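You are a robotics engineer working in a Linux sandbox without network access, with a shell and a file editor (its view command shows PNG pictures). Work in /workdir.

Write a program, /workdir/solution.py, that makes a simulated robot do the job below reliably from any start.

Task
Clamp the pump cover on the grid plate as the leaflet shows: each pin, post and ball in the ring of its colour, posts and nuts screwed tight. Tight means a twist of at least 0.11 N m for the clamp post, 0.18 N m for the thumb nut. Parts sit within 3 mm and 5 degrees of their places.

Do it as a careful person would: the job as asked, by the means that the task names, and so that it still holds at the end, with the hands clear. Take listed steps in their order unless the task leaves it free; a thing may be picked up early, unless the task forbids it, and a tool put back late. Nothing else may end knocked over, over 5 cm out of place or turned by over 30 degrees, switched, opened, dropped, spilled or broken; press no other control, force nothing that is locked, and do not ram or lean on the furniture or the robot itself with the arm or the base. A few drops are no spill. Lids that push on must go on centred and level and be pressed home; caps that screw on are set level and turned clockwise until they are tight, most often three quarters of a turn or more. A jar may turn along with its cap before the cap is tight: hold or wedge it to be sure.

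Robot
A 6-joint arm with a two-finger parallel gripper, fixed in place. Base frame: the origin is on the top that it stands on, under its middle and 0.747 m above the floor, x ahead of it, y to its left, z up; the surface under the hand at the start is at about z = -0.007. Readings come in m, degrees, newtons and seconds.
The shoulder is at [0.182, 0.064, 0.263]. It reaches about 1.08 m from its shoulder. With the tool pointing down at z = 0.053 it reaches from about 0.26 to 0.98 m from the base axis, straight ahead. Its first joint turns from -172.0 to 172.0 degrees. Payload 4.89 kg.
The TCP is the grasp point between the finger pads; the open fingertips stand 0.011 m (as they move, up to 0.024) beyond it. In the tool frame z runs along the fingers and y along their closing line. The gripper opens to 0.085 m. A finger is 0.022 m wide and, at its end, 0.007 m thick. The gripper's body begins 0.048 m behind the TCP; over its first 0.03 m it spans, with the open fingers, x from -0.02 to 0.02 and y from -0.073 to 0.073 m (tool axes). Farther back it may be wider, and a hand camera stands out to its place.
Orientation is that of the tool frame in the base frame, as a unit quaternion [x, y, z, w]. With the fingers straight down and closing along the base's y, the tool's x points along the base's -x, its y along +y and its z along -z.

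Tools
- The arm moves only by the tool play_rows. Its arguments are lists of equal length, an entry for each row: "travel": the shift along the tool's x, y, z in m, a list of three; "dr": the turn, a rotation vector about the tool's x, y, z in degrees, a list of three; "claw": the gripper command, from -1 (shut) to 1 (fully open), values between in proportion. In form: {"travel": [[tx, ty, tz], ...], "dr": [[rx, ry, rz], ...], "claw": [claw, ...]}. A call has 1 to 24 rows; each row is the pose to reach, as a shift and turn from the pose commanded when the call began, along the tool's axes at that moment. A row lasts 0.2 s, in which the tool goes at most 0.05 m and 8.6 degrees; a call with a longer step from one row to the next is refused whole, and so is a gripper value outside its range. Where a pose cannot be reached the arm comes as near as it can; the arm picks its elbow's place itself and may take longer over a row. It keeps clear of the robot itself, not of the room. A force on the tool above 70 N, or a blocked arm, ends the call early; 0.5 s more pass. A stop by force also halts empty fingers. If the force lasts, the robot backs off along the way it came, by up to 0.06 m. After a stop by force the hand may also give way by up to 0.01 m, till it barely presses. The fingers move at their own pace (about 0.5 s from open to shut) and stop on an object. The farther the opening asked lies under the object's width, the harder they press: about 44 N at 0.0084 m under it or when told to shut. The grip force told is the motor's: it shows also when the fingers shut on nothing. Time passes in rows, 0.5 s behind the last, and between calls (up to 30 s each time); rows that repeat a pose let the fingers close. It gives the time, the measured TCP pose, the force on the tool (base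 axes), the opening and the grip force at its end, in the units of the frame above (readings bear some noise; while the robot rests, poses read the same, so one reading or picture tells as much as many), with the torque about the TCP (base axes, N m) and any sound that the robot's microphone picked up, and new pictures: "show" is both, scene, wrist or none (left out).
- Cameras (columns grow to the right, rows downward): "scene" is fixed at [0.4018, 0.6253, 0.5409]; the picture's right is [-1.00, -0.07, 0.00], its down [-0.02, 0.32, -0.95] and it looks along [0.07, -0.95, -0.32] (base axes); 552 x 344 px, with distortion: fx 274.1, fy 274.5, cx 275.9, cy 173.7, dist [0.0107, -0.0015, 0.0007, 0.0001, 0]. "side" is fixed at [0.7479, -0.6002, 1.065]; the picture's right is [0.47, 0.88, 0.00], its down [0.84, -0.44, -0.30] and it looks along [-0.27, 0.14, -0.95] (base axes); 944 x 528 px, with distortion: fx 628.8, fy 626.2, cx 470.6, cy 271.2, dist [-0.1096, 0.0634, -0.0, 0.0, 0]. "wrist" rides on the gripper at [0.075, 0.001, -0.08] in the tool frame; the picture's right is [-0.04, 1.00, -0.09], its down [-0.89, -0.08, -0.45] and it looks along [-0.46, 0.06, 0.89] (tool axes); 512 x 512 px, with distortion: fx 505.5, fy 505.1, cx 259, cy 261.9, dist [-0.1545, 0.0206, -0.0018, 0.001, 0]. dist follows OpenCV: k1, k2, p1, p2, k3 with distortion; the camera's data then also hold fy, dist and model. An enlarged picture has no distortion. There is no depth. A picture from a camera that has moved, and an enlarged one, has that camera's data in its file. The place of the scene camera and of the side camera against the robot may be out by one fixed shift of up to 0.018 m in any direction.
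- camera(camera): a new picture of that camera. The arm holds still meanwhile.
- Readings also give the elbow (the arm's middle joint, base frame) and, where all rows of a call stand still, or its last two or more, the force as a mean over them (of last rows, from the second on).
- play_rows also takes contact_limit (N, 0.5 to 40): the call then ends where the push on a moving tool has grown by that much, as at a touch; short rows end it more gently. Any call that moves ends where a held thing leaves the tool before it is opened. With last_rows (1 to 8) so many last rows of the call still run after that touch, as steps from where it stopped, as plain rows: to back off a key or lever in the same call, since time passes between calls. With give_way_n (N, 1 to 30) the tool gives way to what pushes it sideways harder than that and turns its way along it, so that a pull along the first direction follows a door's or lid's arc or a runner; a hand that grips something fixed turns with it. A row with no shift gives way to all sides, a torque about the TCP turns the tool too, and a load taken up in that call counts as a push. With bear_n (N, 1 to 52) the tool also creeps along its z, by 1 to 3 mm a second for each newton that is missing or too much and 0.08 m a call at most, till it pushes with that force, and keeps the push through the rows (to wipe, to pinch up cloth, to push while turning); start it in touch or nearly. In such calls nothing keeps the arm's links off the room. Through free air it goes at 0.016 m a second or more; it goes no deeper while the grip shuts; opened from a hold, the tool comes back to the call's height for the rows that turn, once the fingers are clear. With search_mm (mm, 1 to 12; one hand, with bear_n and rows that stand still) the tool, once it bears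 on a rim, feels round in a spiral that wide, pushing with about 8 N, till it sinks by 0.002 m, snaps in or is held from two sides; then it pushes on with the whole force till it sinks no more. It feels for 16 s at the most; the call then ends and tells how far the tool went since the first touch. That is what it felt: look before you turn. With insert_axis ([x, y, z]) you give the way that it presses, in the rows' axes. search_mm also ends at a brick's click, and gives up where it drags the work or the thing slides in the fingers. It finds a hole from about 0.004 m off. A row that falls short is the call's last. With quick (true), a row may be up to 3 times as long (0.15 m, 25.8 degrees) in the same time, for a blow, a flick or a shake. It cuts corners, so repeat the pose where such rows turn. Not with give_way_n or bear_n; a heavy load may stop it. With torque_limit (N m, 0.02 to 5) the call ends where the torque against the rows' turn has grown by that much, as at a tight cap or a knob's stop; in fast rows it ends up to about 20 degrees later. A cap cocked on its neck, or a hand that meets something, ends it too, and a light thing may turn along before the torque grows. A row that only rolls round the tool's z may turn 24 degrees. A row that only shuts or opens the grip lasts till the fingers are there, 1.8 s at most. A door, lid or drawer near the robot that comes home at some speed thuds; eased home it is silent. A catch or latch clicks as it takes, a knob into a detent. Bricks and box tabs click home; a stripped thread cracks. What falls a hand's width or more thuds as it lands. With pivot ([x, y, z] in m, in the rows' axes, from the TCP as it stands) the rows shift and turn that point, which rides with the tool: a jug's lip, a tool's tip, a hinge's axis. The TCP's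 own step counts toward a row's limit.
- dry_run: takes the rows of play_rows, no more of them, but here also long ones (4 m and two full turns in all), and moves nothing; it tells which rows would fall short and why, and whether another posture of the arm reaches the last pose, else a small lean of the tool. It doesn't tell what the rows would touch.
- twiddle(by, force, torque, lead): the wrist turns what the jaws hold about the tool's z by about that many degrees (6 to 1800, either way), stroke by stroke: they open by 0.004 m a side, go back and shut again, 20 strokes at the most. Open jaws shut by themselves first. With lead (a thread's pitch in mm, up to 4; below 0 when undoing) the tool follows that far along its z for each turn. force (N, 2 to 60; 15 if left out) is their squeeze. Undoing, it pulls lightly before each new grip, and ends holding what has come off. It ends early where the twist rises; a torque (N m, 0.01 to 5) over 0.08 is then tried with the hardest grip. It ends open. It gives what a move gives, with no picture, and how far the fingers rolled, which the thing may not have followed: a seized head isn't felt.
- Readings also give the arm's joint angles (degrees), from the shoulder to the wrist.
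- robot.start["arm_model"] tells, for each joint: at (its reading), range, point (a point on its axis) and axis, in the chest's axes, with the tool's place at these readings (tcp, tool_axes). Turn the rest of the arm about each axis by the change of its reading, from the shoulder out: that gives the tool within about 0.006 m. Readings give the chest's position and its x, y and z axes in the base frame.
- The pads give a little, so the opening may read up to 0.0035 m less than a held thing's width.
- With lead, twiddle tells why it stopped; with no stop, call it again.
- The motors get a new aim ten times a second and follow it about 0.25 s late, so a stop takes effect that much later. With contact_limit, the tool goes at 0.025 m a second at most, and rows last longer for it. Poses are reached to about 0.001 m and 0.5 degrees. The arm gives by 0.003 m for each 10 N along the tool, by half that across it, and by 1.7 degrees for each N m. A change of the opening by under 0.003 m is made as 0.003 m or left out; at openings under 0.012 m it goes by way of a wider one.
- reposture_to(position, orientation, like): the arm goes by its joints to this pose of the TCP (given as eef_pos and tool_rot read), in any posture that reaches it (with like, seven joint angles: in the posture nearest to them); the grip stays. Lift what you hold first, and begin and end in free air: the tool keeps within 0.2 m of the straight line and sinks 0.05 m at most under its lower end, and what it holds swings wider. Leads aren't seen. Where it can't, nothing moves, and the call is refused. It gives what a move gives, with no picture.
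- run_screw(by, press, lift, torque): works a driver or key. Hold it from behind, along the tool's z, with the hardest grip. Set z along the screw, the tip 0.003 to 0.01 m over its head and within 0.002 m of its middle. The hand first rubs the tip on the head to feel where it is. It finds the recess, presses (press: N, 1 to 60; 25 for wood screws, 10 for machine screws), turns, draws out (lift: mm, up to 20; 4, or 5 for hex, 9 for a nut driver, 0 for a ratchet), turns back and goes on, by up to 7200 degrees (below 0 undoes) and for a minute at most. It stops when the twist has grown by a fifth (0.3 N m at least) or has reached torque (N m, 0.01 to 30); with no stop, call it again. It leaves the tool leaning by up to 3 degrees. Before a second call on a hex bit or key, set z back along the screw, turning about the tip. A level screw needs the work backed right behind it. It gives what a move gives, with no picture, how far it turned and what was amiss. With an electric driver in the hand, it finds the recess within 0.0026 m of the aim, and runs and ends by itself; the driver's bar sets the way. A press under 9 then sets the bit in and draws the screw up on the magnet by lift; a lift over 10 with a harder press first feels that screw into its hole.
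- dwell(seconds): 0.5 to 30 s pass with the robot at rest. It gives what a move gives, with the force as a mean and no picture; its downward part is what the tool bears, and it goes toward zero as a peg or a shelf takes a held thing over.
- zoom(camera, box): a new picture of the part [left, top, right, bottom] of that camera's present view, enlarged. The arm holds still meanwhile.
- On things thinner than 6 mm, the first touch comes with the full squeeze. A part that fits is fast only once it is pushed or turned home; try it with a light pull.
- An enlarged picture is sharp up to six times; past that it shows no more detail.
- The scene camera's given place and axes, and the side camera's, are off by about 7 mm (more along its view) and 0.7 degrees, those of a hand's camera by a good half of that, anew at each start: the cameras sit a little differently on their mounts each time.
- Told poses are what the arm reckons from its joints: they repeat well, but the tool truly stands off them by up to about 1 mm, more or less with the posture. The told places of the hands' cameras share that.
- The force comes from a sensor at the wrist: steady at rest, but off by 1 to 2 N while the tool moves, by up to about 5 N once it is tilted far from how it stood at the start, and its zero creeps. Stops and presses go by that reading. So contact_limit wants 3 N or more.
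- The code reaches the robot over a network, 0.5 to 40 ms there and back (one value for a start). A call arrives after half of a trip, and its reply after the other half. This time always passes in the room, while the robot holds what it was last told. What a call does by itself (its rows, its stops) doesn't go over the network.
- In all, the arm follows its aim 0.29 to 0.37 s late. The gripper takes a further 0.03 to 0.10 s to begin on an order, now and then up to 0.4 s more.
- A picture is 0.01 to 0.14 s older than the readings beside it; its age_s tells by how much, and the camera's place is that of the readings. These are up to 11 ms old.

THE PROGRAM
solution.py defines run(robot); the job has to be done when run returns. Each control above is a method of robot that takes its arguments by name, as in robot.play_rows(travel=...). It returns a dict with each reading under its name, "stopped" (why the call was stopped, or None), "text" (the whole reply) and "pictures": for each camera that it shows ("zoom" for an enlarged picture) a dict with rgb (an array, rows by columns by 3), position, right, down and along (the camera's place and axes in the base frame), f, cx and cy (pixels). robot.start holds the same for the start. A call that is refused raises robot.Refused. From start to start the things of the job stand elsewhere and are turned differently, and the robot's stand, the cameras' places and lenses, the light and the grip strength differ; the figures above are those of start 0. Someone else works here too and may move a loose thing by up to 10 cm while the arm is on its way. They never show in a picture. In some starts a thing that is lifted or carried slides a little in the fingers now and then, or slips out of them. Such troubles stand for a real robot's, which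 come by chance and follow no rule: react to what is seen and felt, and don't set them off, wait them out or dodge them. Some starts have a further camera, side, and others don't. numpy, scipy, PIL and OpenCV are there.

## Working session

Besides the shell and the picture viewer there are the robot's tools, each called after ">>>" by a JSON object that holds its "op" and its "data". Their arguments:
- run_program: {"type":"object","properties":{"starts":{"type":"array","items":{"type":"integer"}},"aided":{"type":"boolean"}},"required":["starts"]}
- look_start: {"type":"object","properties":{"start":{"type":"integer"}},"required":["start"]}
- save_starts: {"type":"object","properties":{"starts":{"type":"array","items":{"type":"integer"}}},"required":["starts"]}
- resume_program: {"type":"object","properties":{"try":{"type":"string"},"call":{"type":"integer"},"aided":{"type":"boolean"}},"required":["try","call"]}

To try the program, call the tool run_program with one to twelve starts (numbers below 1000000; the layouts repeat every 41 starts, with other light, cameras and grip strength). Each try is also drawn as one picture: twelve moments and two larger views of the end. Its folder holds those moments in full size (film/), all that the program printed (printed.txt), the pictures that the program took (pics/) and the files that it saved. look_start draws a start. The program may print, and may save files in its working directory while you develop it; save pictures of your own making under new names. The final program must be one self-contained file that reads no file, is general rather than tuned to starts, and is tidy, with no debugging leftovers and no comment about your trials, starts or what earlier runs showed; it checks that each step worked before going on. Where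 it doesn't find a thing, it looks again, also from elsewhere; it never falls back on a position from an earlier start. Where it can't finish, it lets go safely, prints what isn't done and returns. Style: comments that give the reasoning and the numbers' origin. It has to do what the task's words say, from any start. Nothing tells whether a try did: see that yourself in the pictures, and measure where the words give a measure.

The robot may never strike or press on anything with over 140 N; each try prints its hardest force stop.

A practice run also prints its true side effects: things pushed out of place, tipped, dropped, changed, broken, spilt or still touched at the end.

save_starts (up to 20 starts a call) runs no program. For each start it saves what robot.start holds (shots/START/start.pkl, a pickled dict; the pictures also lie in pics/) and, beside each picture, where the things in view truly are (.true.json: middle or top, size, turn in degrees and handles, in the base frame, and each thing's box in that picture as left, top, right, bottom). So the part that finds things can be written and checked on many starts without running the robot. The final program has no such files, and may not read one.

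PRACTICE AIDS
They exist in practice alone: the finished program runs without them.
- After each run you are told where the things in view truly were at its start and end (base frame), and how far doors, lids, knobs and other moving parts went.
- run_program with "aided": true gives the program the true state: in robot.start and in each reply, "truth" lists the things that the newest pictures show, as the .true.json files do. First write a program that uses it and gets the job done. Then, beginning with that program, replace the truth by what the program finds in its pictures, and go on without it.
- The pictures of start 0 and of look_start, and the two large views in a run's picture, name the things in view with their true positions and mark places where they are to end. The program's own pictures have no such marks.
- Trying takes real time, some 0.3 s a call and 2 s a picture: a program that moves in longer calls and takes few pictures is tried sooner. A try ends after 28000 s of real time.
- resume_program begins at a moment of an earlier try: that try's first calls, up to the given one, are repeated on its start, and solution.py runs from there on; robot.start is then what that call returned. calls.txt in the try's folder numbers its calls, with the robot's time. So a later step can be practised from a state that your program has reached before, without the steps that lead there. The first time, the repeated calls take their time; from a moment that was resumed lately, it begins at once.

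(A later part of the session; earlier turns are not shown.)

View /workdir/view/a.png

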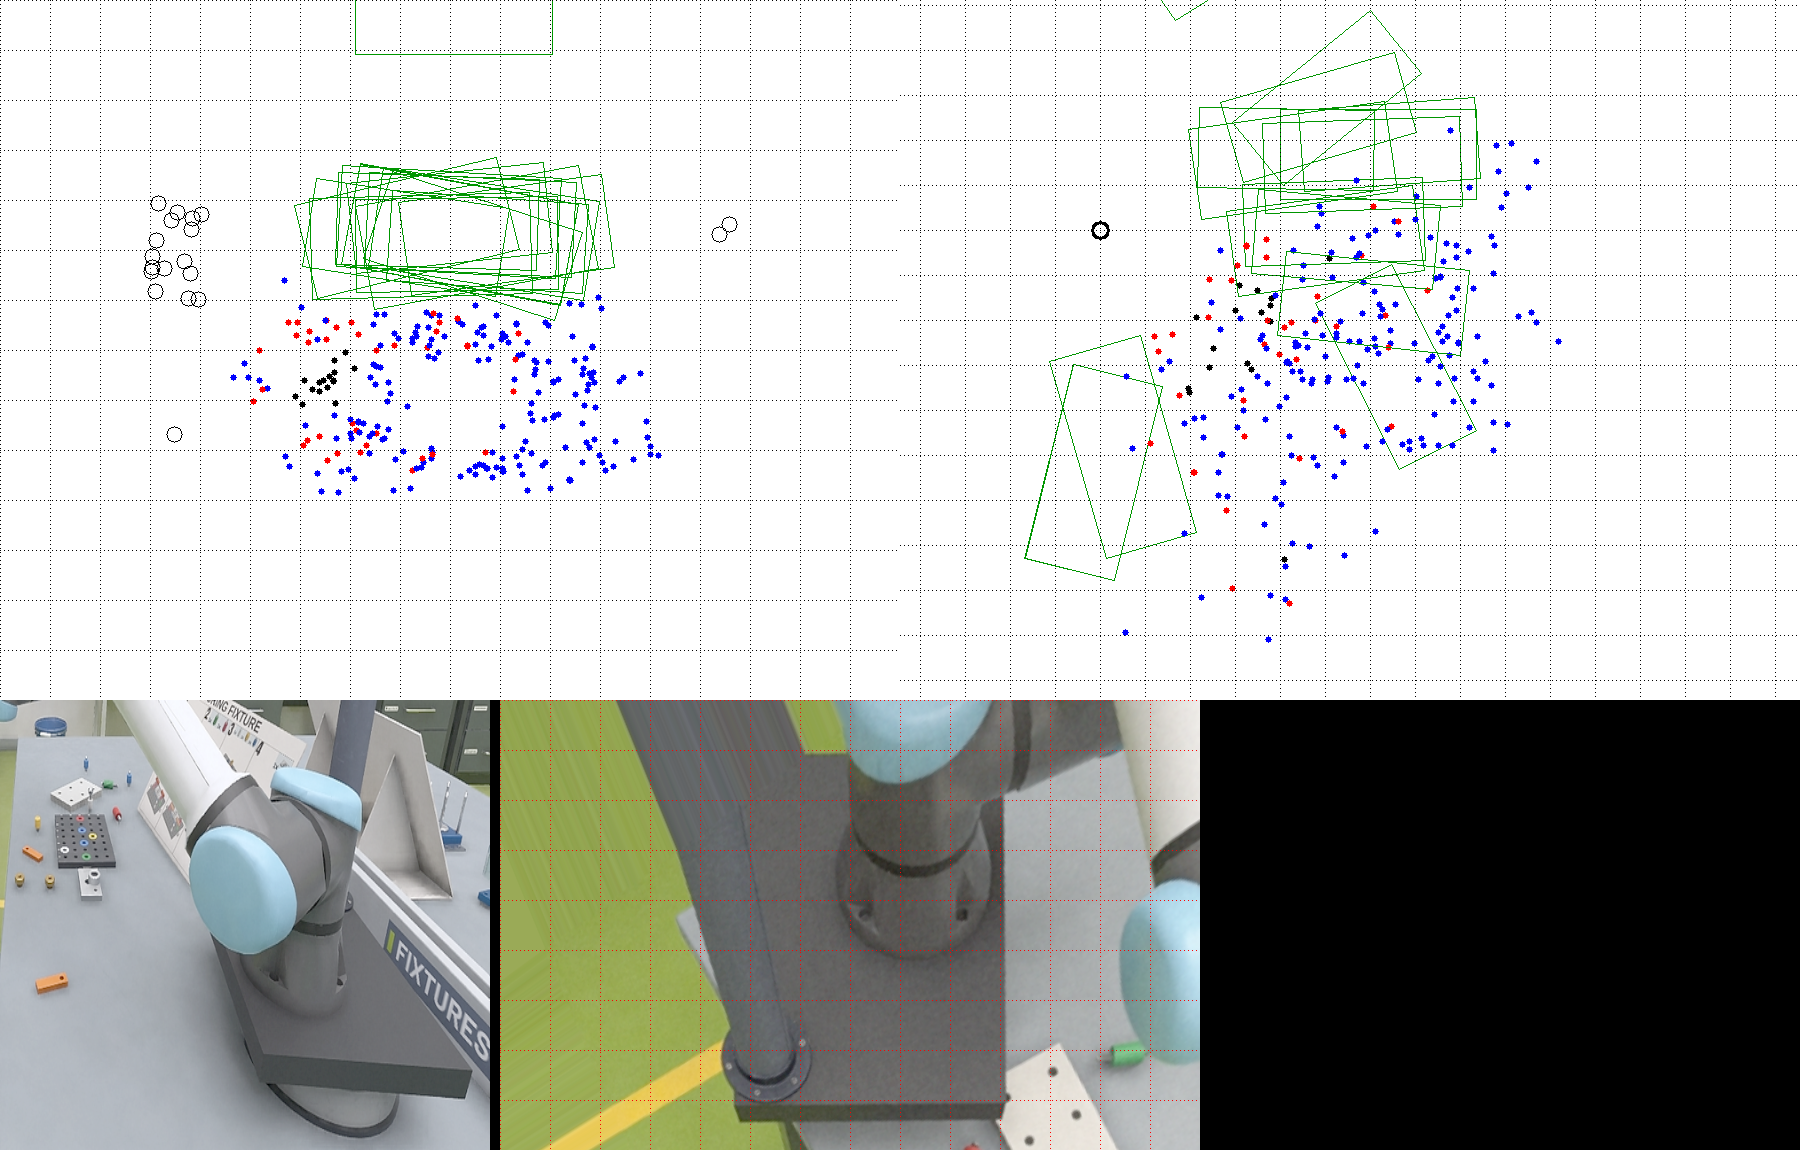

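```bash
cd /workdir && ls && cat build.py && cat dev.py && cat ed.py && cat truth.py
```

```text
build.py
dev.py
ed.py
ex_lib.py
exp0.py
exp1.py
exp2.py
exp3.py
exp4.py
lib.py
mont.py
pics
runs
shots
solution.py
src
start0
t1.py
t2.py
t3.py
t4.py
t5.py
t6.py
truth.py
view
"""build.py [exp.py] : concatenates src/*.py (+ an experiment file). --final drops #DEV lines."""
import sys,glob
final='--final' in sys.argv
extra=[a for a in sys.argv[1:] if not a.startswith('--')]
parts=[open(f).read().rstrip('\n') for f in sorted(glob.glob('src/*.py'))]
if final:
    text='\n\n\n'.join(parts)
    text='\n'.join(l for l in text.split('\n') if '#DEV' not in l)+'\n'
else:
    parts.insert(1,open('dev.py').read())
    open('lib.py','w').write('\n\n\n'.join(parts)+'\n')
    text='\n\n\n'.join(parts+[open(e).read() for e in extra])+'''
_run = run
def run(robot):
    try: _run(robot)
    except Exception: dbg(traceback.format_exc()); print('CRASH', traceback.format_exc()[-300:])
'''
if '--lib' not in sys.argv: open('solution.py','w').write(text)
compile(text,'solution.py','exec')
import pickle, time, traceback
DBG = {}
np.set_printoptions(suppress=True, precision=4, linewidth=200)
def dbg(*a):
    if DBG.get('echo'): print(*a)
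    else:
        with open('log.txt', 'a') as f: print(*a, file=f)
def keep(name, thing):
    if not DBG.get('echo'): pickle.dump(plain(thing), open(name + '.pkl', 'wb'))
def plain(t):
    if isinstance(t, (list, tuple)): return [plain(x) for x in t]
    if isinstance(t, dict): return {k: plain(v) for k, v in t.items()}
    if type(t).__name__ in ('View', 'Plate'): return {'__cls': type(t).__name__, **{k: v for k, v in t.__dict__.items() if not k.startswith('_')}}
    return t
def revive(t):
    if isinstance(t, list): return [revive(x) for x in t]
    if isinstance(t, dict):
        if '__cls' in t:
            o = object.__new__(globals()[t['__cls']]); o.__dict__.update(t); return o
        return {k: revive(v) for k, v in t.items()}
    return t
def load(f): return revive(pickle.load(open(f, 'rb')))
def overlay(view, things, others=()):
    im = np.ascontiguousarray(view.rgb[..., ::-1]).copy()
    for t in things:
        for u in outline(t, view, others)[1]:
            cv2.circle(im, (int(u[0] * 16), int(u[1] * 16)), 20, (255, 0, 255), -1, cv2.LINE_AA, 4)
    return im
def snap(name, view, things, others=()):
    DBG['n'] = DBG.get('n', 0) + 1
    cv2.imwrite(f"o{DBG['n']:03d}_{name.replace(' ', '_')}.jpg", overlay(view, things, others))
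    keep(f"o{DBG['n']:03d}", [view, [(t.kind, t.frame, t.scale) for t in things]])
def tell(t):
    return f"{t.kind}/{t.colour} o={np.round(t.frame[:3,3]*1000,1)} tilt={angle_between(t.axis,UP):.1f} az={bearing(t.axis):.0f} yaw={bearing(t.frame[:3,0]):.1f} sup={t.support:.2f}"
def from_truth(t, scale):
    kind = {'clamp post': 'post', 'tooling ball': 'ball', 'thumb nut': 'nut', 'pump cover': 'cover', 'pin holder': 'holder'}.get(t['name'], t['name'])
    th = Thing(kind, turn('z', t['yaw']) @ turn('y', t['tilt']), scale)
    return th.at(moved(th.frame, np.array(t['centre']) - th.middle))
def sub(f,a,b):
    s=open(f).read(); assert s.count(a)==1,(f,a[:60],s.count(a)); open(f,'w').write(s.replace(a,b))
def between(f,a,b,new):
    """replace from the start of a up to (not including) b; b=None: to the end"""
    s=open(f).read(); assert s.count(a)==1,(f,a[:60],s.count(a)); i=s.index(a); j=len(s) if b is None else s.index(b,i+1); open(f,'w').write(s[:i]+new+s[j:])
import json,glob
def things(s):
    T={}
    for f in glob.glob(f'shots/{s}/pics/*.true.json'):
        for t in json.load(open(f))['things']:
            T[(t['name'],tuple(t['centre']))]=t
    return [T[k] for k in sorted(T)]
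```

```bash
cd /workdir && cat src/a_head.py src/b_arm.py src/c_view.py
```

```text
"""Clamp the pump cover on the grid plate, in the order of the leaflet.

The hand camera does all the seeing.  It first finds the plate, whose hole grid
also calibrates the camera's mount and gives the size of the kit.  A survey then
maps the loose parts and whatever stands tall enough to be in the arm's way.
Each part is measured on the table, again in the fingers and once more in its
seat, by fitting its outline to enlarged pictures.

Lengths are in metres and angles in degrees; poses are 4 x 4 matrices in the
base frame unless their name says otherwise.
"""
import itertools

import cv2
import numpy as np
from scipy import ndimage
from scipy.optimize import least_squares
from scipy.spatial import cKDTree
from scipy.spatial.transform import Rotation

MM = 0.001
UP = np.array([0.0, 0.0, 1.0])


class Setback(Exception):
    """A step did not work out; it may be tried again from a fresh look."""


# ------------------------------------------------------------------ geometry

def unit(v):
    v = np.asarray(v, float)
    return v / np.maximum(np.linalg.norm(v, axis=-1, keepdims=True), 1e-12)


def length(v):
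    return float(np.linalg.norm(v))


def pose(position=(0, 0, 0), axes=np.eye(3)):
    result = np.eye(4)
    result[:3, :3], result[:3, 3] = axes, position
    return result


def shift(x=0.0, y=0.0, z=0.0):
    return pose((x, y, z))


def turn(axis, degrees):
    """The pose that turns about one of the axes 'x', 'y' and 'z'."""
    i, j = {"x": (1, 2), "y": (2, 0), "z": (0, 1)}[axis]
    c, s = np.cos(np.radians(degrees)), np.sin(np.radians(degrees))
    result = np.eye(4)
    result[i, i], result[i, j], result[j, i], result[j, j] = c, -s, s, c
    return result


def inverse(frame):
    return pose(-frame[:3, :3].T @ frame[:3, 3], frame[:3, :3].T)


def apply(frame, points):
    return np.asarray(points, float) @ frame[:3, :3].T + frame[:3, 3]


def moved(frame, offset):
    """The same pose, shifted in the base frame."""
    return pose(frame[:3, 3] + offset, frame[:3, :3])


def rotation_matrix(radians):
    return cv2.Rodrigues(np.asarray(radians, float))[0]


def rotation_vector(axes):
    return Rotation.from_matrix(axes).as_rotvec(degrees=True)


def angle_between(a, b):
    return float(np.degrees(np.arccos(np.clip(unit(a) @ unit(b), -1, 1))))


def bearing(v):
    return float(np.degrees(np.arctan2(v[1], v[0])))


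def heading(degrees):
    return turn("z", degrees)[:3, 0]


def wrapped(degrees):
    return (degrees + 180.0) % 360.0 - 180.0


def frame_along(origin, z_axis):
    """A frame with this z axis and a level y axis."""
    z_axis = unit(z_axis)
    y_axis = np.cross(UP, z_axis)
    y_axis = unit(y_axis) if length(y_axis) > 1e-6 else np.array([0.0, 1.0, 0.0])
    return pose(origin, np.column_stack([np.cross(y_axis, z_axis), y_axis, z_axis]))


def line_of_poses(start, end, step=40 * MM, swing=7.5):
    """Poses from start (left out) to end, spaced within what one row may do."""
    offset = end[:3, 3] - start[:3, 3]
    spin = rotation_vector(start[:3, :3].T @ end[:3, :3])
    count = max(1, int(np.ceil(max(length(offset) / step, length(spin) / swing))))
    return [pose(start[:3, 3] + k * offset, start[:3, :3] @ rotation_matrix(np.radians(k * spin)))
            for k in np.arange(1, count + 1) / count]
# ----------------------------------------------------------------------- arm

class Kinematics:
    """Closed-form kinematics of the arm, elbow up, measured from its arm_model."""

    def __init__(self, start):
        model = start["arm_model"]
        joints = [0, 1, 3, 4, 5, 6]  # the model's third joint is a dummy
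        points = np.array(model["point"])[joints]
        axes = unit(np.array(model["axis"])[joints])
        self.limits = np.array(model["range"])[joints]
        self.shoulder = np.array(start["chest position"]) + points[0]
        self.upper_arm = length(np.cross(points[2] - points[1], axes[1]))
        self.forearm = length(np.cross(points[3] - points[2], axes[1]))
        self.side_step = (points[4] - points[0]) @ axes[1]
        self.wrist_step = abs((points[5] - points[4]) @ axes[4])
        self.hand = (np.array(model["tcp"]) - points[4]) @ axes[5]

    def solve(self, tool):
        """Joint angles and the arm's centre line (elbow to wrist), or None if out of reach."""
        x_axis, z_axis = tool[:3, 0], tool[:3, 2]
        wrist = tool[:3, 3] - self.hand * z_axis - self.shoulder
        radius = np.hypot(wrist[0], wrist[1])
        if radius < 1.05 * self.side_step:
            return None
        pan = np.arctan2(wrist[1], wrist[0]) - np.arcsin(self.side_step / radius)
        out = np.array([np.cos(pan), np.sin(pan), 0.0])
        side = np.array([-out[1], out[0], 0.0])
        pitch = np.arctan2(-z_axis @ out, -z_axis[2])
        link = np.cos(pitch) * out - np.sin(pitch) * UP
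        fore_end = wrist - self.wrist_step * link - self.side_step * side
        a, b = self.upper_arm, self.forearm
        cosine = (fore_end @ fore_end - a * a - b * b) / (2 * a * b)
        if abs(cosine) > 1:
            return None
        elbow = np.arccos(cosine)
        lift = np.arctan2(fore_end @ out, fore_end[2]) - np.arctan2(b * np.sin(elbow), a + b * cosine)
        angles = np.degrees([pan, lift, elbow, lift + elbow - pitch, np.arccos(-z_axis @ side),
                             np.arctan2(link @ tool[:3, 1], -link @ x_axis)])
        line = [a * (np.sin(lift) * out + np.cos(lift) * UP), fore_end,
                fore_end + self.side_step * side, wrist]
        return angles, self.shoulder + np.array(line)

    def slack(self, angles):
        """Degrees left before a joint's end, the stretched elbow or the wrist's singularity."""
        ends = min((angles - self.limits[:, 0]).min(), (self.limits[:, 1] - angles).min())
        return min(ends - 3.0, angles[2] - 14.0, 72.0 - abs(angles[4] - 90.0))

    @staticmethod
    def tool_axes(angles):
        pan, lift, elbow, bend, sway, roll = angles
        return (turn("z", pan) @ turn("y", lift + elbow - bend) @ turn("x", sway - 90)
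                @ turn("y", 180) @ turn("z", roll))[:3, :3]


FULL_OPENING = 85 * MM
SHUT = 0.0


def finger_reach(opening):
    """How far the fingertips stand beyond the TCP; they swing on an arc as they shut."""
    return float(np.interp(opening / MM, [22, 43, 64, 85], [24.0, 22.4, 18.2, 11.1])) * MM


class Arm:
    """Moves the tool to poses in the base frame and takes the hand camera's pictures."""

    ROWS = 24  # the most that one call takes

    def __init__(self, robot):
        self.robot = robot
        self.kinematics = Kinematics(robot.start)
        self.reading = robot.start
        self.aim = self.tool  # rows count from the commanded pose, so it is kept here
        self.gap = FULL_OPENING  # the opening asked
        self.lens = robot.start["pictures"]["wrist"]
        self.told_mount = inverse(self.tool) @ camera_frame(self.lens)
        self.mount_error = np.eye(4)

    @property
    def tool(self):
        return pose(self.reading["eef_pos"], Rotation.from_quat(self.reading["tool_rot"]).as_matrix())

    @property
    def opening(self):
        return self.reading["opening"]

    @property
    def force(self):
        return np.array(self.reading.get("mean force", self.reading["ft_force"]))

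    @property
    def mount(self):
        return self.told_mount @ self.mount_error

    def _rows(self, poses):
        steps = [inverse(self.aim) @ p for p in poses]
        claw = float(np.clip(2 * self.gap / FULL_OPENING - 1, -1, 1))
        return dict(travel=[s[:3, 3].tolist() for s in steps],
                    dr=[rotation_vector(s[:3, :3]).tolist() for s in steps],
                    claw=[claw] * len(steps))

    def follow(self, poses, **options):
        """Play one row for each pose; tells whether all of them ran."""
        for first in range(0, len(poses), self.ROWS):
            batch = poses[first:first + self.ROWS]
            self.reading = self.robot.play_rows(**self._rows(batch), **options)
            cut_short = bool(self.reading["stopped"]) or "out of reach" in self.reading["text"]
            if cut_short or "bear_n" in options:
                self.resync()
            else:
                self.aim = batch[-1]
            if cut_short:
                return False
        return True

    def resync(self):
        """Take the commanded pose from the readings after a call that moved it by itself."""
        tool = self.tool
        unturned = length(rotation_vector(self.aim[:3, :3].T @ tool[:3, :3])) < 0.7
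        self.aim = pose(tool[:3, 3], (self.aim if unturned else tool)[:3, :3])

    def move(self, goal, step=40 * MM, rest=0, **options):
        """Go in a straight line, then stand for `rest` rows."""
        return self.follow(line_of_poses(self.aim, goal, step) + [goal] * rest, **options)

    def set_gap(self, gap):
        self.gap = gap
        self.follow([self.aim] * 2)

    def can_reach(self, poses):
        """The robot's own verdict, which also knows where the arm would meet itself."""
        picks = np.unique(np.linspace(0, len(poses) - 1, min(len(poses), 12)).round().astype(int))
        return "fall short" not in self.robot.dry_run(**self._rows([poses[i] for i in picks]))["text"]

    def view_from(self, tool):
        """The camera as it would stand at this tool pose, to project with."""
        return View(self.lens, tool @ self.mount)

    def _view(self, picture):
        view = View(picture, camera_frame(picture) @ self.mount_error)
        view.tool, view.opening = view.frame @ inverse(self.mount), self.opening
        return view

    def picture(self):
        return self._view(self.robot.camera(camera="wrist")["pictures"]["wrist"])

    def close_up(self, points):
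        """An enlarged picture that holds these points; six times is as sharp as it gets."""
        pixels = self.view_from(self.tool).project(points)
        size = np.array(self.lens["rgb"].shape[1::-1])
        side = int(np.clip(np.ptp(pixels, axis=0).max(), size.min() / 6, size.min()))
        middle = (pixels.min(0) + pixels.max(0)) / 2
        left, top = np.clip(middle - side / 2, 0, size - side).astype(int).tolist()
        reply = self.robot.zoom(camera="wrist", box=[left, top, left + side, top + side])
        return self._view(reply["pictures"]["zoom"])
# ------------------------------------------------------------------ pictures

def camera_frame(picture):
    axes = np.column_stack([picture["right"], picture["down"], picture["along"]])
    return pose(picture["position"], Rotation.from_matrix(axes).as_matrix())


class View:
    """A picture and the camera that took it."""

    def __init__(self, picture, frame):
        self.rgb = picture["rgb"]
        self.frame = frame
        self.focal = np.array([picture["f"], picture.get("fy", picture["f"])])
        self.centre = np.array([picture["cx"], picture["cy"]])
        self.distortion = np.array(picture.get("dist", np.zeros(5)), float)
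        self.tool = self.opening = None  # the hand at that moment, set by Arm

    @property
    def eye(self):
        return self.frame[:3, 3]

    def _distort(self, flat):
        k1, k2, p1, p2, k3 = self.distortion
        x, y = flat[..., 0], flat[..., 1]
        # Capped beyond the picture's corners, where the polynomial would fold back.
        r2 = np.minimum(x * x + y * y, 1.3)
        gain = 1 + r2 * (k1 + r2 * (k2 + r2 * k3))
        return np.stack([x * gain + 2 * p1 * x * y + p2 * (r2 + 2 * x * x),
                         y * gain + 2 * p2 * x * y + p1 * (r2 + 2 * y * y)], -1)

    def project(self, points):
        local = apply(inverse(self.frame), points)
        flat = np.clip(local[..., :2] / np.maximum(local[..., 2:], 1e-4), -5, 5)
        return self._distort(flat) * self.focal + self.centre

    def rays(self, pixels):
        seen = (np.asarray(pixels, float) - self.centre) / self.focal
        flat = seen
        for _ in range(12):
            flat = flat + seen - self._distort(flat)
        return unit(np.concatenate([flat, np.ones_like(flat[..., :1])], -1)) @ self.frame[:3, :3].T

    def on_level(self, pixels, z):
        """Where these pixels' rays meet the level plane at height z."""
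        rays = self.rays(pixels)
        return self.eye + rays * (z - self.eye[2]) / np.minimum(rays[..., 2:], -1e-3)

    def holds(self, pixels, border=2):
        size = np.array(self.rgb.shape[1::-1])
        return np.all((pixels >= border) & (pixels <= size - 1 - border), -1)

    def pixel_size(self, point):
        return (point - self.eye) @ self.frame[:3, 2] / self.focal[0]


def sample(image, pixels):
    """The image's values at these (fractional) pixels, in the pixels' shape."""
    grid = np.asarray(pixels, np.float32)
    table = grid.reshape(len(grid), -1, 2)
    values = cv2.remap(image, table, None, cv2.INTER_LINEAR, borderMode=cv2.BORDER_REPLICATE)
    return values.reshape(grid.shape[:-1] + image.shape[2:])


def circle(count):
    angles = np.linspace(0, 2 * np.pi, count, endpoint=False)
    return np.column_stack([np.cos(angles), np.sin(angles), np.zeros(count)])


def log_image(rgb, blur):
    """Logarithmic values make contrast independent of the light; the offset damps dark grain."""
    return np.log(cv2.GaussianBlur(rgb.astype(np.float32), (0, 0), blur) + 12.0)
```

```bash
cd /workdir && cat src/d_plate.py src/e_shapes.py
```

```text
# --------------------------------------------------------------------- plate

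# The kit is drawn to a 30 mm grid; all its sizes scale with the pitch that is measured.
PITCH = 30 * MM
GRID = np.array([(i, j, 0.0) for i in range(-3, 4) for j in range(-2, 3)])
HOLE_RADIUS = 4.9 * MM
RING_RADIUS = 12 * MM


class Plate:
    """The grid plate: its frame lies on the top face at the middle hole, x along its length."""

    def __init__(self, frame, scale):
        self.frame, self.scale = frame, scale
        self.rings = {}  # colour -> hole numbers

    @property
    def holes(self):
        return apply(self.frame, GRID * PITCH * self.scale)

    @property
    def middle(self):
        return self.frame[:3, 3]

    def around_holes(self, radius, count=24):
        return self.holes[:, None] + circle(count) * radius * self.scale


def dark_spots(view):
    """Pixels of round spots of a hole's size that are darker than all their surroundings."""
    value = log_image(view.rgb.max(2), 1.0)
    smooth = cv2.GaussianBlur(value, (0, 0), 2.0)
    pixels = np.argwhere(smooth == ndimage.minimum_filter(smooth, 7))[:, ::-1]
    rims = view.on_level(pixels, 0.0)[:, None] + circle(16) * 1.7 * HOLE_RADIUS
    depth = np.percentile(sample(value, view.project(rims)), 15, axis=1) - sample(value, pixels)
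    return pixels[depth > 0.15]


def guess_plate(view):
    """The plate from one picture, taken to lie at z = 0, and how many of its holes show."""
    pixels = dark_spots(view)
    if len(pixels) < 10:
        return None, 0
    spots = view.on_level(pixels, 0.0) @ [1, 1j, 0]
    pairs = cKDTree(np.column_stack([spots.real, spots.imag])).query_pairs(1.15 * PITCH)
    best, most = None, 0
    for a, b in sorted(pairs):
        origin, step = spots[a], spots[b] - spots[a]
        if abs(step) < 0.8 * PITCH:
            continue
        for reach in (1.6, 3.2, 8.0):  # grow a square lattice from this pair
            cells = (spots - origin) / step
            near = (abs(cells - cells.round()) < 0.16) & (abs(cells) < reach)
            if len(np.unique(cells[near].round())) < 4:
                break
            step, origin = np.linalg.lstsq(np.vander(cells[near].round(), 2), spots[near], rcond=None)[0]
        else:
            for quarter in (1, 1j):
                found = np.unique((cells[near] / quarter).round())
                middles = (GRID @ [1, 1j, 0])[:, None]
                within = (abs((found - middles).real) < 3.5) & (abs((found - middles).imag) < 2.5)
                count = within.sum(1)
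                if count.max() > most:
                    middle = origin + step * quarter * middles[count.argmax(), 0]
                    frame = shift(middle.real, middle.imag) @ turn("z", np.angle(step * quarter, True))
                    best, most = Plate(frame, abs(step) / PITCH), int(count.max())
    return best, most


def hole_pixels(view, plate, doubt):
    """Numbers and exact pixels of the holes that show, sought within `doubt` of their places."""
    value = log_image(view.rgb.max(2), 0.8)
    linear = np.exp(value)
    guess = view.project(plate.holes)
    spokes = view.project(plate.around_holes(HOLE_RADIUS)) - guess[:, None]
    span = np.linspace(-1, 1, 21) * doubt / view.pixel_size(plate.middle)
    offsets = np.array(list(itertools.product(span, span)))
    trial = guess[None, :, None] + offsets[:, None, None]
    contrast = sample(value, trial + 1.35 * spokes[:, ::3]) - sample(value, trial + 0.6 * spokes[:, ::3])
    centres = guess + offsets[np.clip(contrast, -0.4, 0.4).sum((1, 2)).argmax()]

    radii = np.linspace(0.5, 1.5, 41)
    basis = np.column_stack([circle(24)[:, :2], np.ones(24)])
    for _ in range(3):  # each spoke's edge is the centroid of its steepest rise
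        rays = centres[:, None, None] + spokes[:, :, None] * radii[:, None]
        rise = np.gradient(sample(linear, rays), axis=2)
        rise = np.maximum(rise - 0.5 * rise.max(2, keepdims=True), 1e-9)
        edges = (rise * radii).sum(2) / rise.sum(2)
        fit = np.linalg.lstsq(basis, edges.T, rcond=None)[0]
        centres = centres + fit[0][:, None] * spokes[:, 0] + fit[1][:, None] * spokes[:, 6]
    round_enough = ((edges - (basis @ fit).T).std(1) < 0.05) & (abs(fit[2] - 1) < 0.2)
    good = round_enough & view.holds(rays).all((1, 2))
    return np.flatnonzero(good), centres[good]


def adjust(plate, sightings, free_mount):
    """Fit the plate, and the camera's seat on its bracket, to (view, holes, pixels) sightings.

    Returns the plate, the further mount correction and the median miss in metres.
    """
    def unpack(x):
        frame = moved(plate.frame, x[:3]) @ turn("z", np.degrees(x[3]))
        return Plate(frame, plate.scale + x[4]), pose(x[5:8], rotation_matrix(x[8:11]))

    def misses(x):
        fitted, mount = unpack(x)
        result = []
        for (view, numbers, pixels), wobble in zip(sightings, x[11:].reshape(-1, 6)):
            camera = moved(view.frame, wobble[:3]) @ pose(axes=rotation_matrix(wobble[3:])) @ mount
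            local = apply(inverse(camera), fitted.holes[numbers])
            seen = view.rays(pixels) @ view.frame[:3, :3]
            result.append((local[:, :2] - seen[:, :2] * local[:, 2:] / seen[:, 2:]).ravel())
        return np.concatenate(result)

    # Expected errors: the mount's and the told poses' from the robot's description.
    mount_spread = [4 * MM] * 3 + [0.01] * 3 if free_mount else [1e-6] * 6
    spread = np.array(mount_spread + ([0.3 * MM] * 3 + [0.0005] * 3) * len(sightings))
    fit = least_squares(lambda x: np.concatenate([misses(x) / (0.08 * MM), x[5:] / spread]),
                        np.zeros(5 + len(spread)), loss="soft_l1", f_scale=2.0, x_scale=1e-3)
    DBG['wobble'] = fit.x[11:].reshape(-1, 6)  #DEV
    return (*unpack(fit.x), float(np.median(abs(misses(fit.x)))))
# -------------------------------------------------------------------- shapes
# A shape is a list of solids, in millimetres at the kit's nominal size.  Each
# solid gives the edges that it may show to an eye, as points with tangents, and
# the distance of points from it (negative inside).

EDGE_SPACING = 1.5


def rim(radius, z, x=0.0, y=0.0):
    spokes = circle(max(12, int(2 * np.pi * radius / EDGE_SPACING)))
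    return np.hstack([spokes * radius + (x, y, z), np.cross(UP, spokes)])


def stroke(start, end):
    start, end = np.array(start, float), np.array(end, float)
    count = max(1, int(length(end - start) / EDGE_SPACING))
    points = start + (np.arange(count)[:, None] + 0.5) / count * (end - start)
    return np.hstack([points, np.tile(unit(end - start), (count, 1))])


def outside_by(excess):
    """Signed distance from the amounts by which a point exceeds a solid along each axis."""
    return np.sqrt((np.maximum(excess, 0) ** 2).sum(-1)) + np.minimum(excess.max(-1), 0)


class Cylinder:
    def __init__(self, radius, bottom, top, bevel=0.0, bore=0.0):
        self.radius, self.bottom, self.top, self.bevel = radius, bottom, top, bevel
        self.rims = [rim(radius, bottom), rim(radius, top - bevel)]
        if bevel:
            self.rims.append(rim(radius - bevel, top))
        if bore:
            self.rims += [rim(bore, bottom), rim(bore, top)]

    def edges(self, eye):
        result = list(self.rims)
        away = np.hypot(eye[0], eye[1])
        if away > self.radius:
            for sign in (-1, 1):
                x, y, _ = self.radius * heading(bearing(eye) + sign * np.degrees(np.arccos(self.radius / away)))
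                result.append(stroke((x, y, self.bottom), (x, y, self.top - self.bevel)))
        return result

    def distance(self, points):
        x, y, z = np.moveaxis(points, -1, 0)
        radial, above = np.hypot(x, y) - self.radius, z - self.top
        plain = outside_by(np.stack([radial, np.maximum(above, self.bottom - z)], -1))
        return np.maximum(plain, (radial + above + self.bevel) / np.sqrt(2)) if self.bevel else plain


class Sphere:
    def __init__(self, radius, z):
        self.radius, self.middle = radius, z * UP

    def edges(self, eye):
        sine = min(self.radius / length(eye - self.middle), 0.9)
        facing = frame_along(self.middle, eye - self.middle)
        ring = rim(self.radius * np.sqrt(1 - sine ** 2), self.radius * sine)
        return [np.hstack([apply(facing, ring[:, :3]), ring[:, 3:] @ facing[:3, :3].T])]

    def distance(self, points):
        return np.linalg.norm(points - self.middle, axis=-1) - self.radius


class Block:
    def __init__(self, xs, ys, zs, holes=()):
        spans = np.array([xs, ys, zs], float)
        self.middle, self.half = spans.mean(1), np.ptp(spans, axis=1) / 2
        corners = np.array(list(itertools.product(*spans)))
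        self.lines = [stroke(a, b) for a, b in itertools.combinations(corners, 2) if (a != b).sum() == 1]
        self.lines += [rim(radius, z, x, y) for x, y, radius in holes for z in zs]

    def edges(self, eye):
        return self.lines

    def distance(self, points):
        return outside_by(abs(points - self.middle) - self.half)


# Measured on enlarged pictures of the parts.  A part's origin is the middle of the
# face that it rests on when fitted, with z up.  A clamp arm's x runs from its hole
# to its nose; the cover's x runs through its two holes and y to its wide side.
SPIGOT = Cylinder(5, -11, 0)
SHAPES = {
    "post": [Cylinder(10.85, 0, 34), Cylinder(4.4, -8, 0), Cylinder(3.6, 34, 52)],
    "locating pin": [Cylinder(9, 0.2, 22, bevel=0.5), SPIGOT, Cylinder(4, 22, 32, bevel=2.2)],
    "rest pin": [Cylinder(9, 0.2, 22, bevel=2), SPIGOT],
    "ball": [Cylinder(9, 0.2, 22, bevel=2), SPIGOT, Cylinder(3.6, 22, 34), Sphere(9.4, 41.7)],
    "nut": [Cylinder(12.65, 7, 19, bevel=0.7, bore=4.9), Cylinder(8, 0, 7, bore=4.9)],
    "clamp arm": [Block((-10.8, 53.8), (-9.8, 9.8), (0.1, 9.9), [(0, 0, 4.6)])],
    "cover": [Block((-47.9, 47.9), (-14.9, 38.8), (0, 12), [(-30, 0, 4.6), (30, 0, 4.6), (0, 16, 9.2)]),
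              Cylinder(16, 12, 28, bevel=0.8, bore=9.8)],
    "holder": [Block((-80, 80), (-52, 52), (0, 18), [(x, y, 5.7) for x in (-55, 0, 55) for y in (-30, 30)])],
}


class Thing:
    """A shape at a pose."""

    def __init__(self, kind, frame, scale, solids=None):
        self.kind, self.frame, self.scale = kind, frame, scale
        self.solids = solids or SHAPES[kind]
        self.colour = None
        self.support = 0.0  # the share of its outline that the pictures bore out

    def at(self, frame):
        other = Thing(self.kind, frame, self.scale, self.solids)
        other.colour = self.colour
        return other

    def point(self, x=0.0, y=0.0, z=0.0):
        return apply(self.frame, np.array([x, y, z]) * MM * self.scale)

    @property
    def axis(self):
        return self.frame[:3, 2]

    def edges(self, eye):
        local_eye = apply(inverse(self.frame), eye) / (MM * self.scale)
        edges = np.vstack([edge for solid in self.solids for edge in solid.edges(local_eye)])
        return apply(self.frame, edges[:, :3] * MM * self.scale), edges[:, 3:] @ self.frame[:3, :3].T

    @property
    def skeleton(self):
        return self.edges(self.point(x=1000))[0]

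    @property
    def middle(self):
        local = apply(inverse(self.frame), self.skeleton)
        return apply(self.frame, (local.min(0) + local.max(0)) / 2)

    def surroundings(self, margin):
        """Points that span the thing and a margin round it, to frame a picture with."""
        return (self.skeleton[::4, None] + margin * np.vstack([np.eye(3), -np.eye(3)])).reshape(-1, 3)

    def distance(self, points):
        local = apply(inverse(self.frame), points) / (MM * self.scale)
        return np.min([solid.distance(local) for solid in self.solids], axis=0) * MM * self.scale

    def hides(self, points, eye):
        """Which points this thing hides from the eye, by stepping along the lines of sight."""
        sights = unit(eye - points)
        along = np.full(len(points), 0.8 * MM)
        hidden = np.zeros(len(points), bool)
        for _ in range(12):
            gap = self.distance(points + sights * along[:, None])
            hidden |= gap < -0.05 * MM
            along += np.maximum(1.2 * gap, 2 * MM)
        return hidden


def behind_fingers(view, points, margin=0.5 * MM):
    """Which points the fingers and their links hide, as boxes in the tool frame."""
    to_tool = inverse(view.tool)
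    eye, ends = apply(to_tool, view.eye), apply(to_tool, points)
    half, tip = view.opening / 2, finger_reach(view.opening)
    boxes = [((-11 * MM, half, tip - 38 * MM), (11 * MM, half + 14 * MM, tip)),
             ((-19 * MM, half / 2, -0.1), (19 * MM, half + 34 * MM, tip - 38 * MM))]
    hidden = np.zeros(ends.shape[:-1], bool)
    for (low, high), mirror in itertools.product(boxes, ([1, 1, 1], [1, -1, 1])):
        sights = (ends - eye) * mirror + 1e-12
        first = (np.array(low) - margin - eye * mirror) / sights
        second = (np.array(high) + margin - eye * mirror) / sights
        enter, leave = np.minimum(first, second).max(-1), np.maximum(first, second).min(-1)
        hidden |= (enter < leave) & (enter < 1) & (leave > 0)
    return hidden
```

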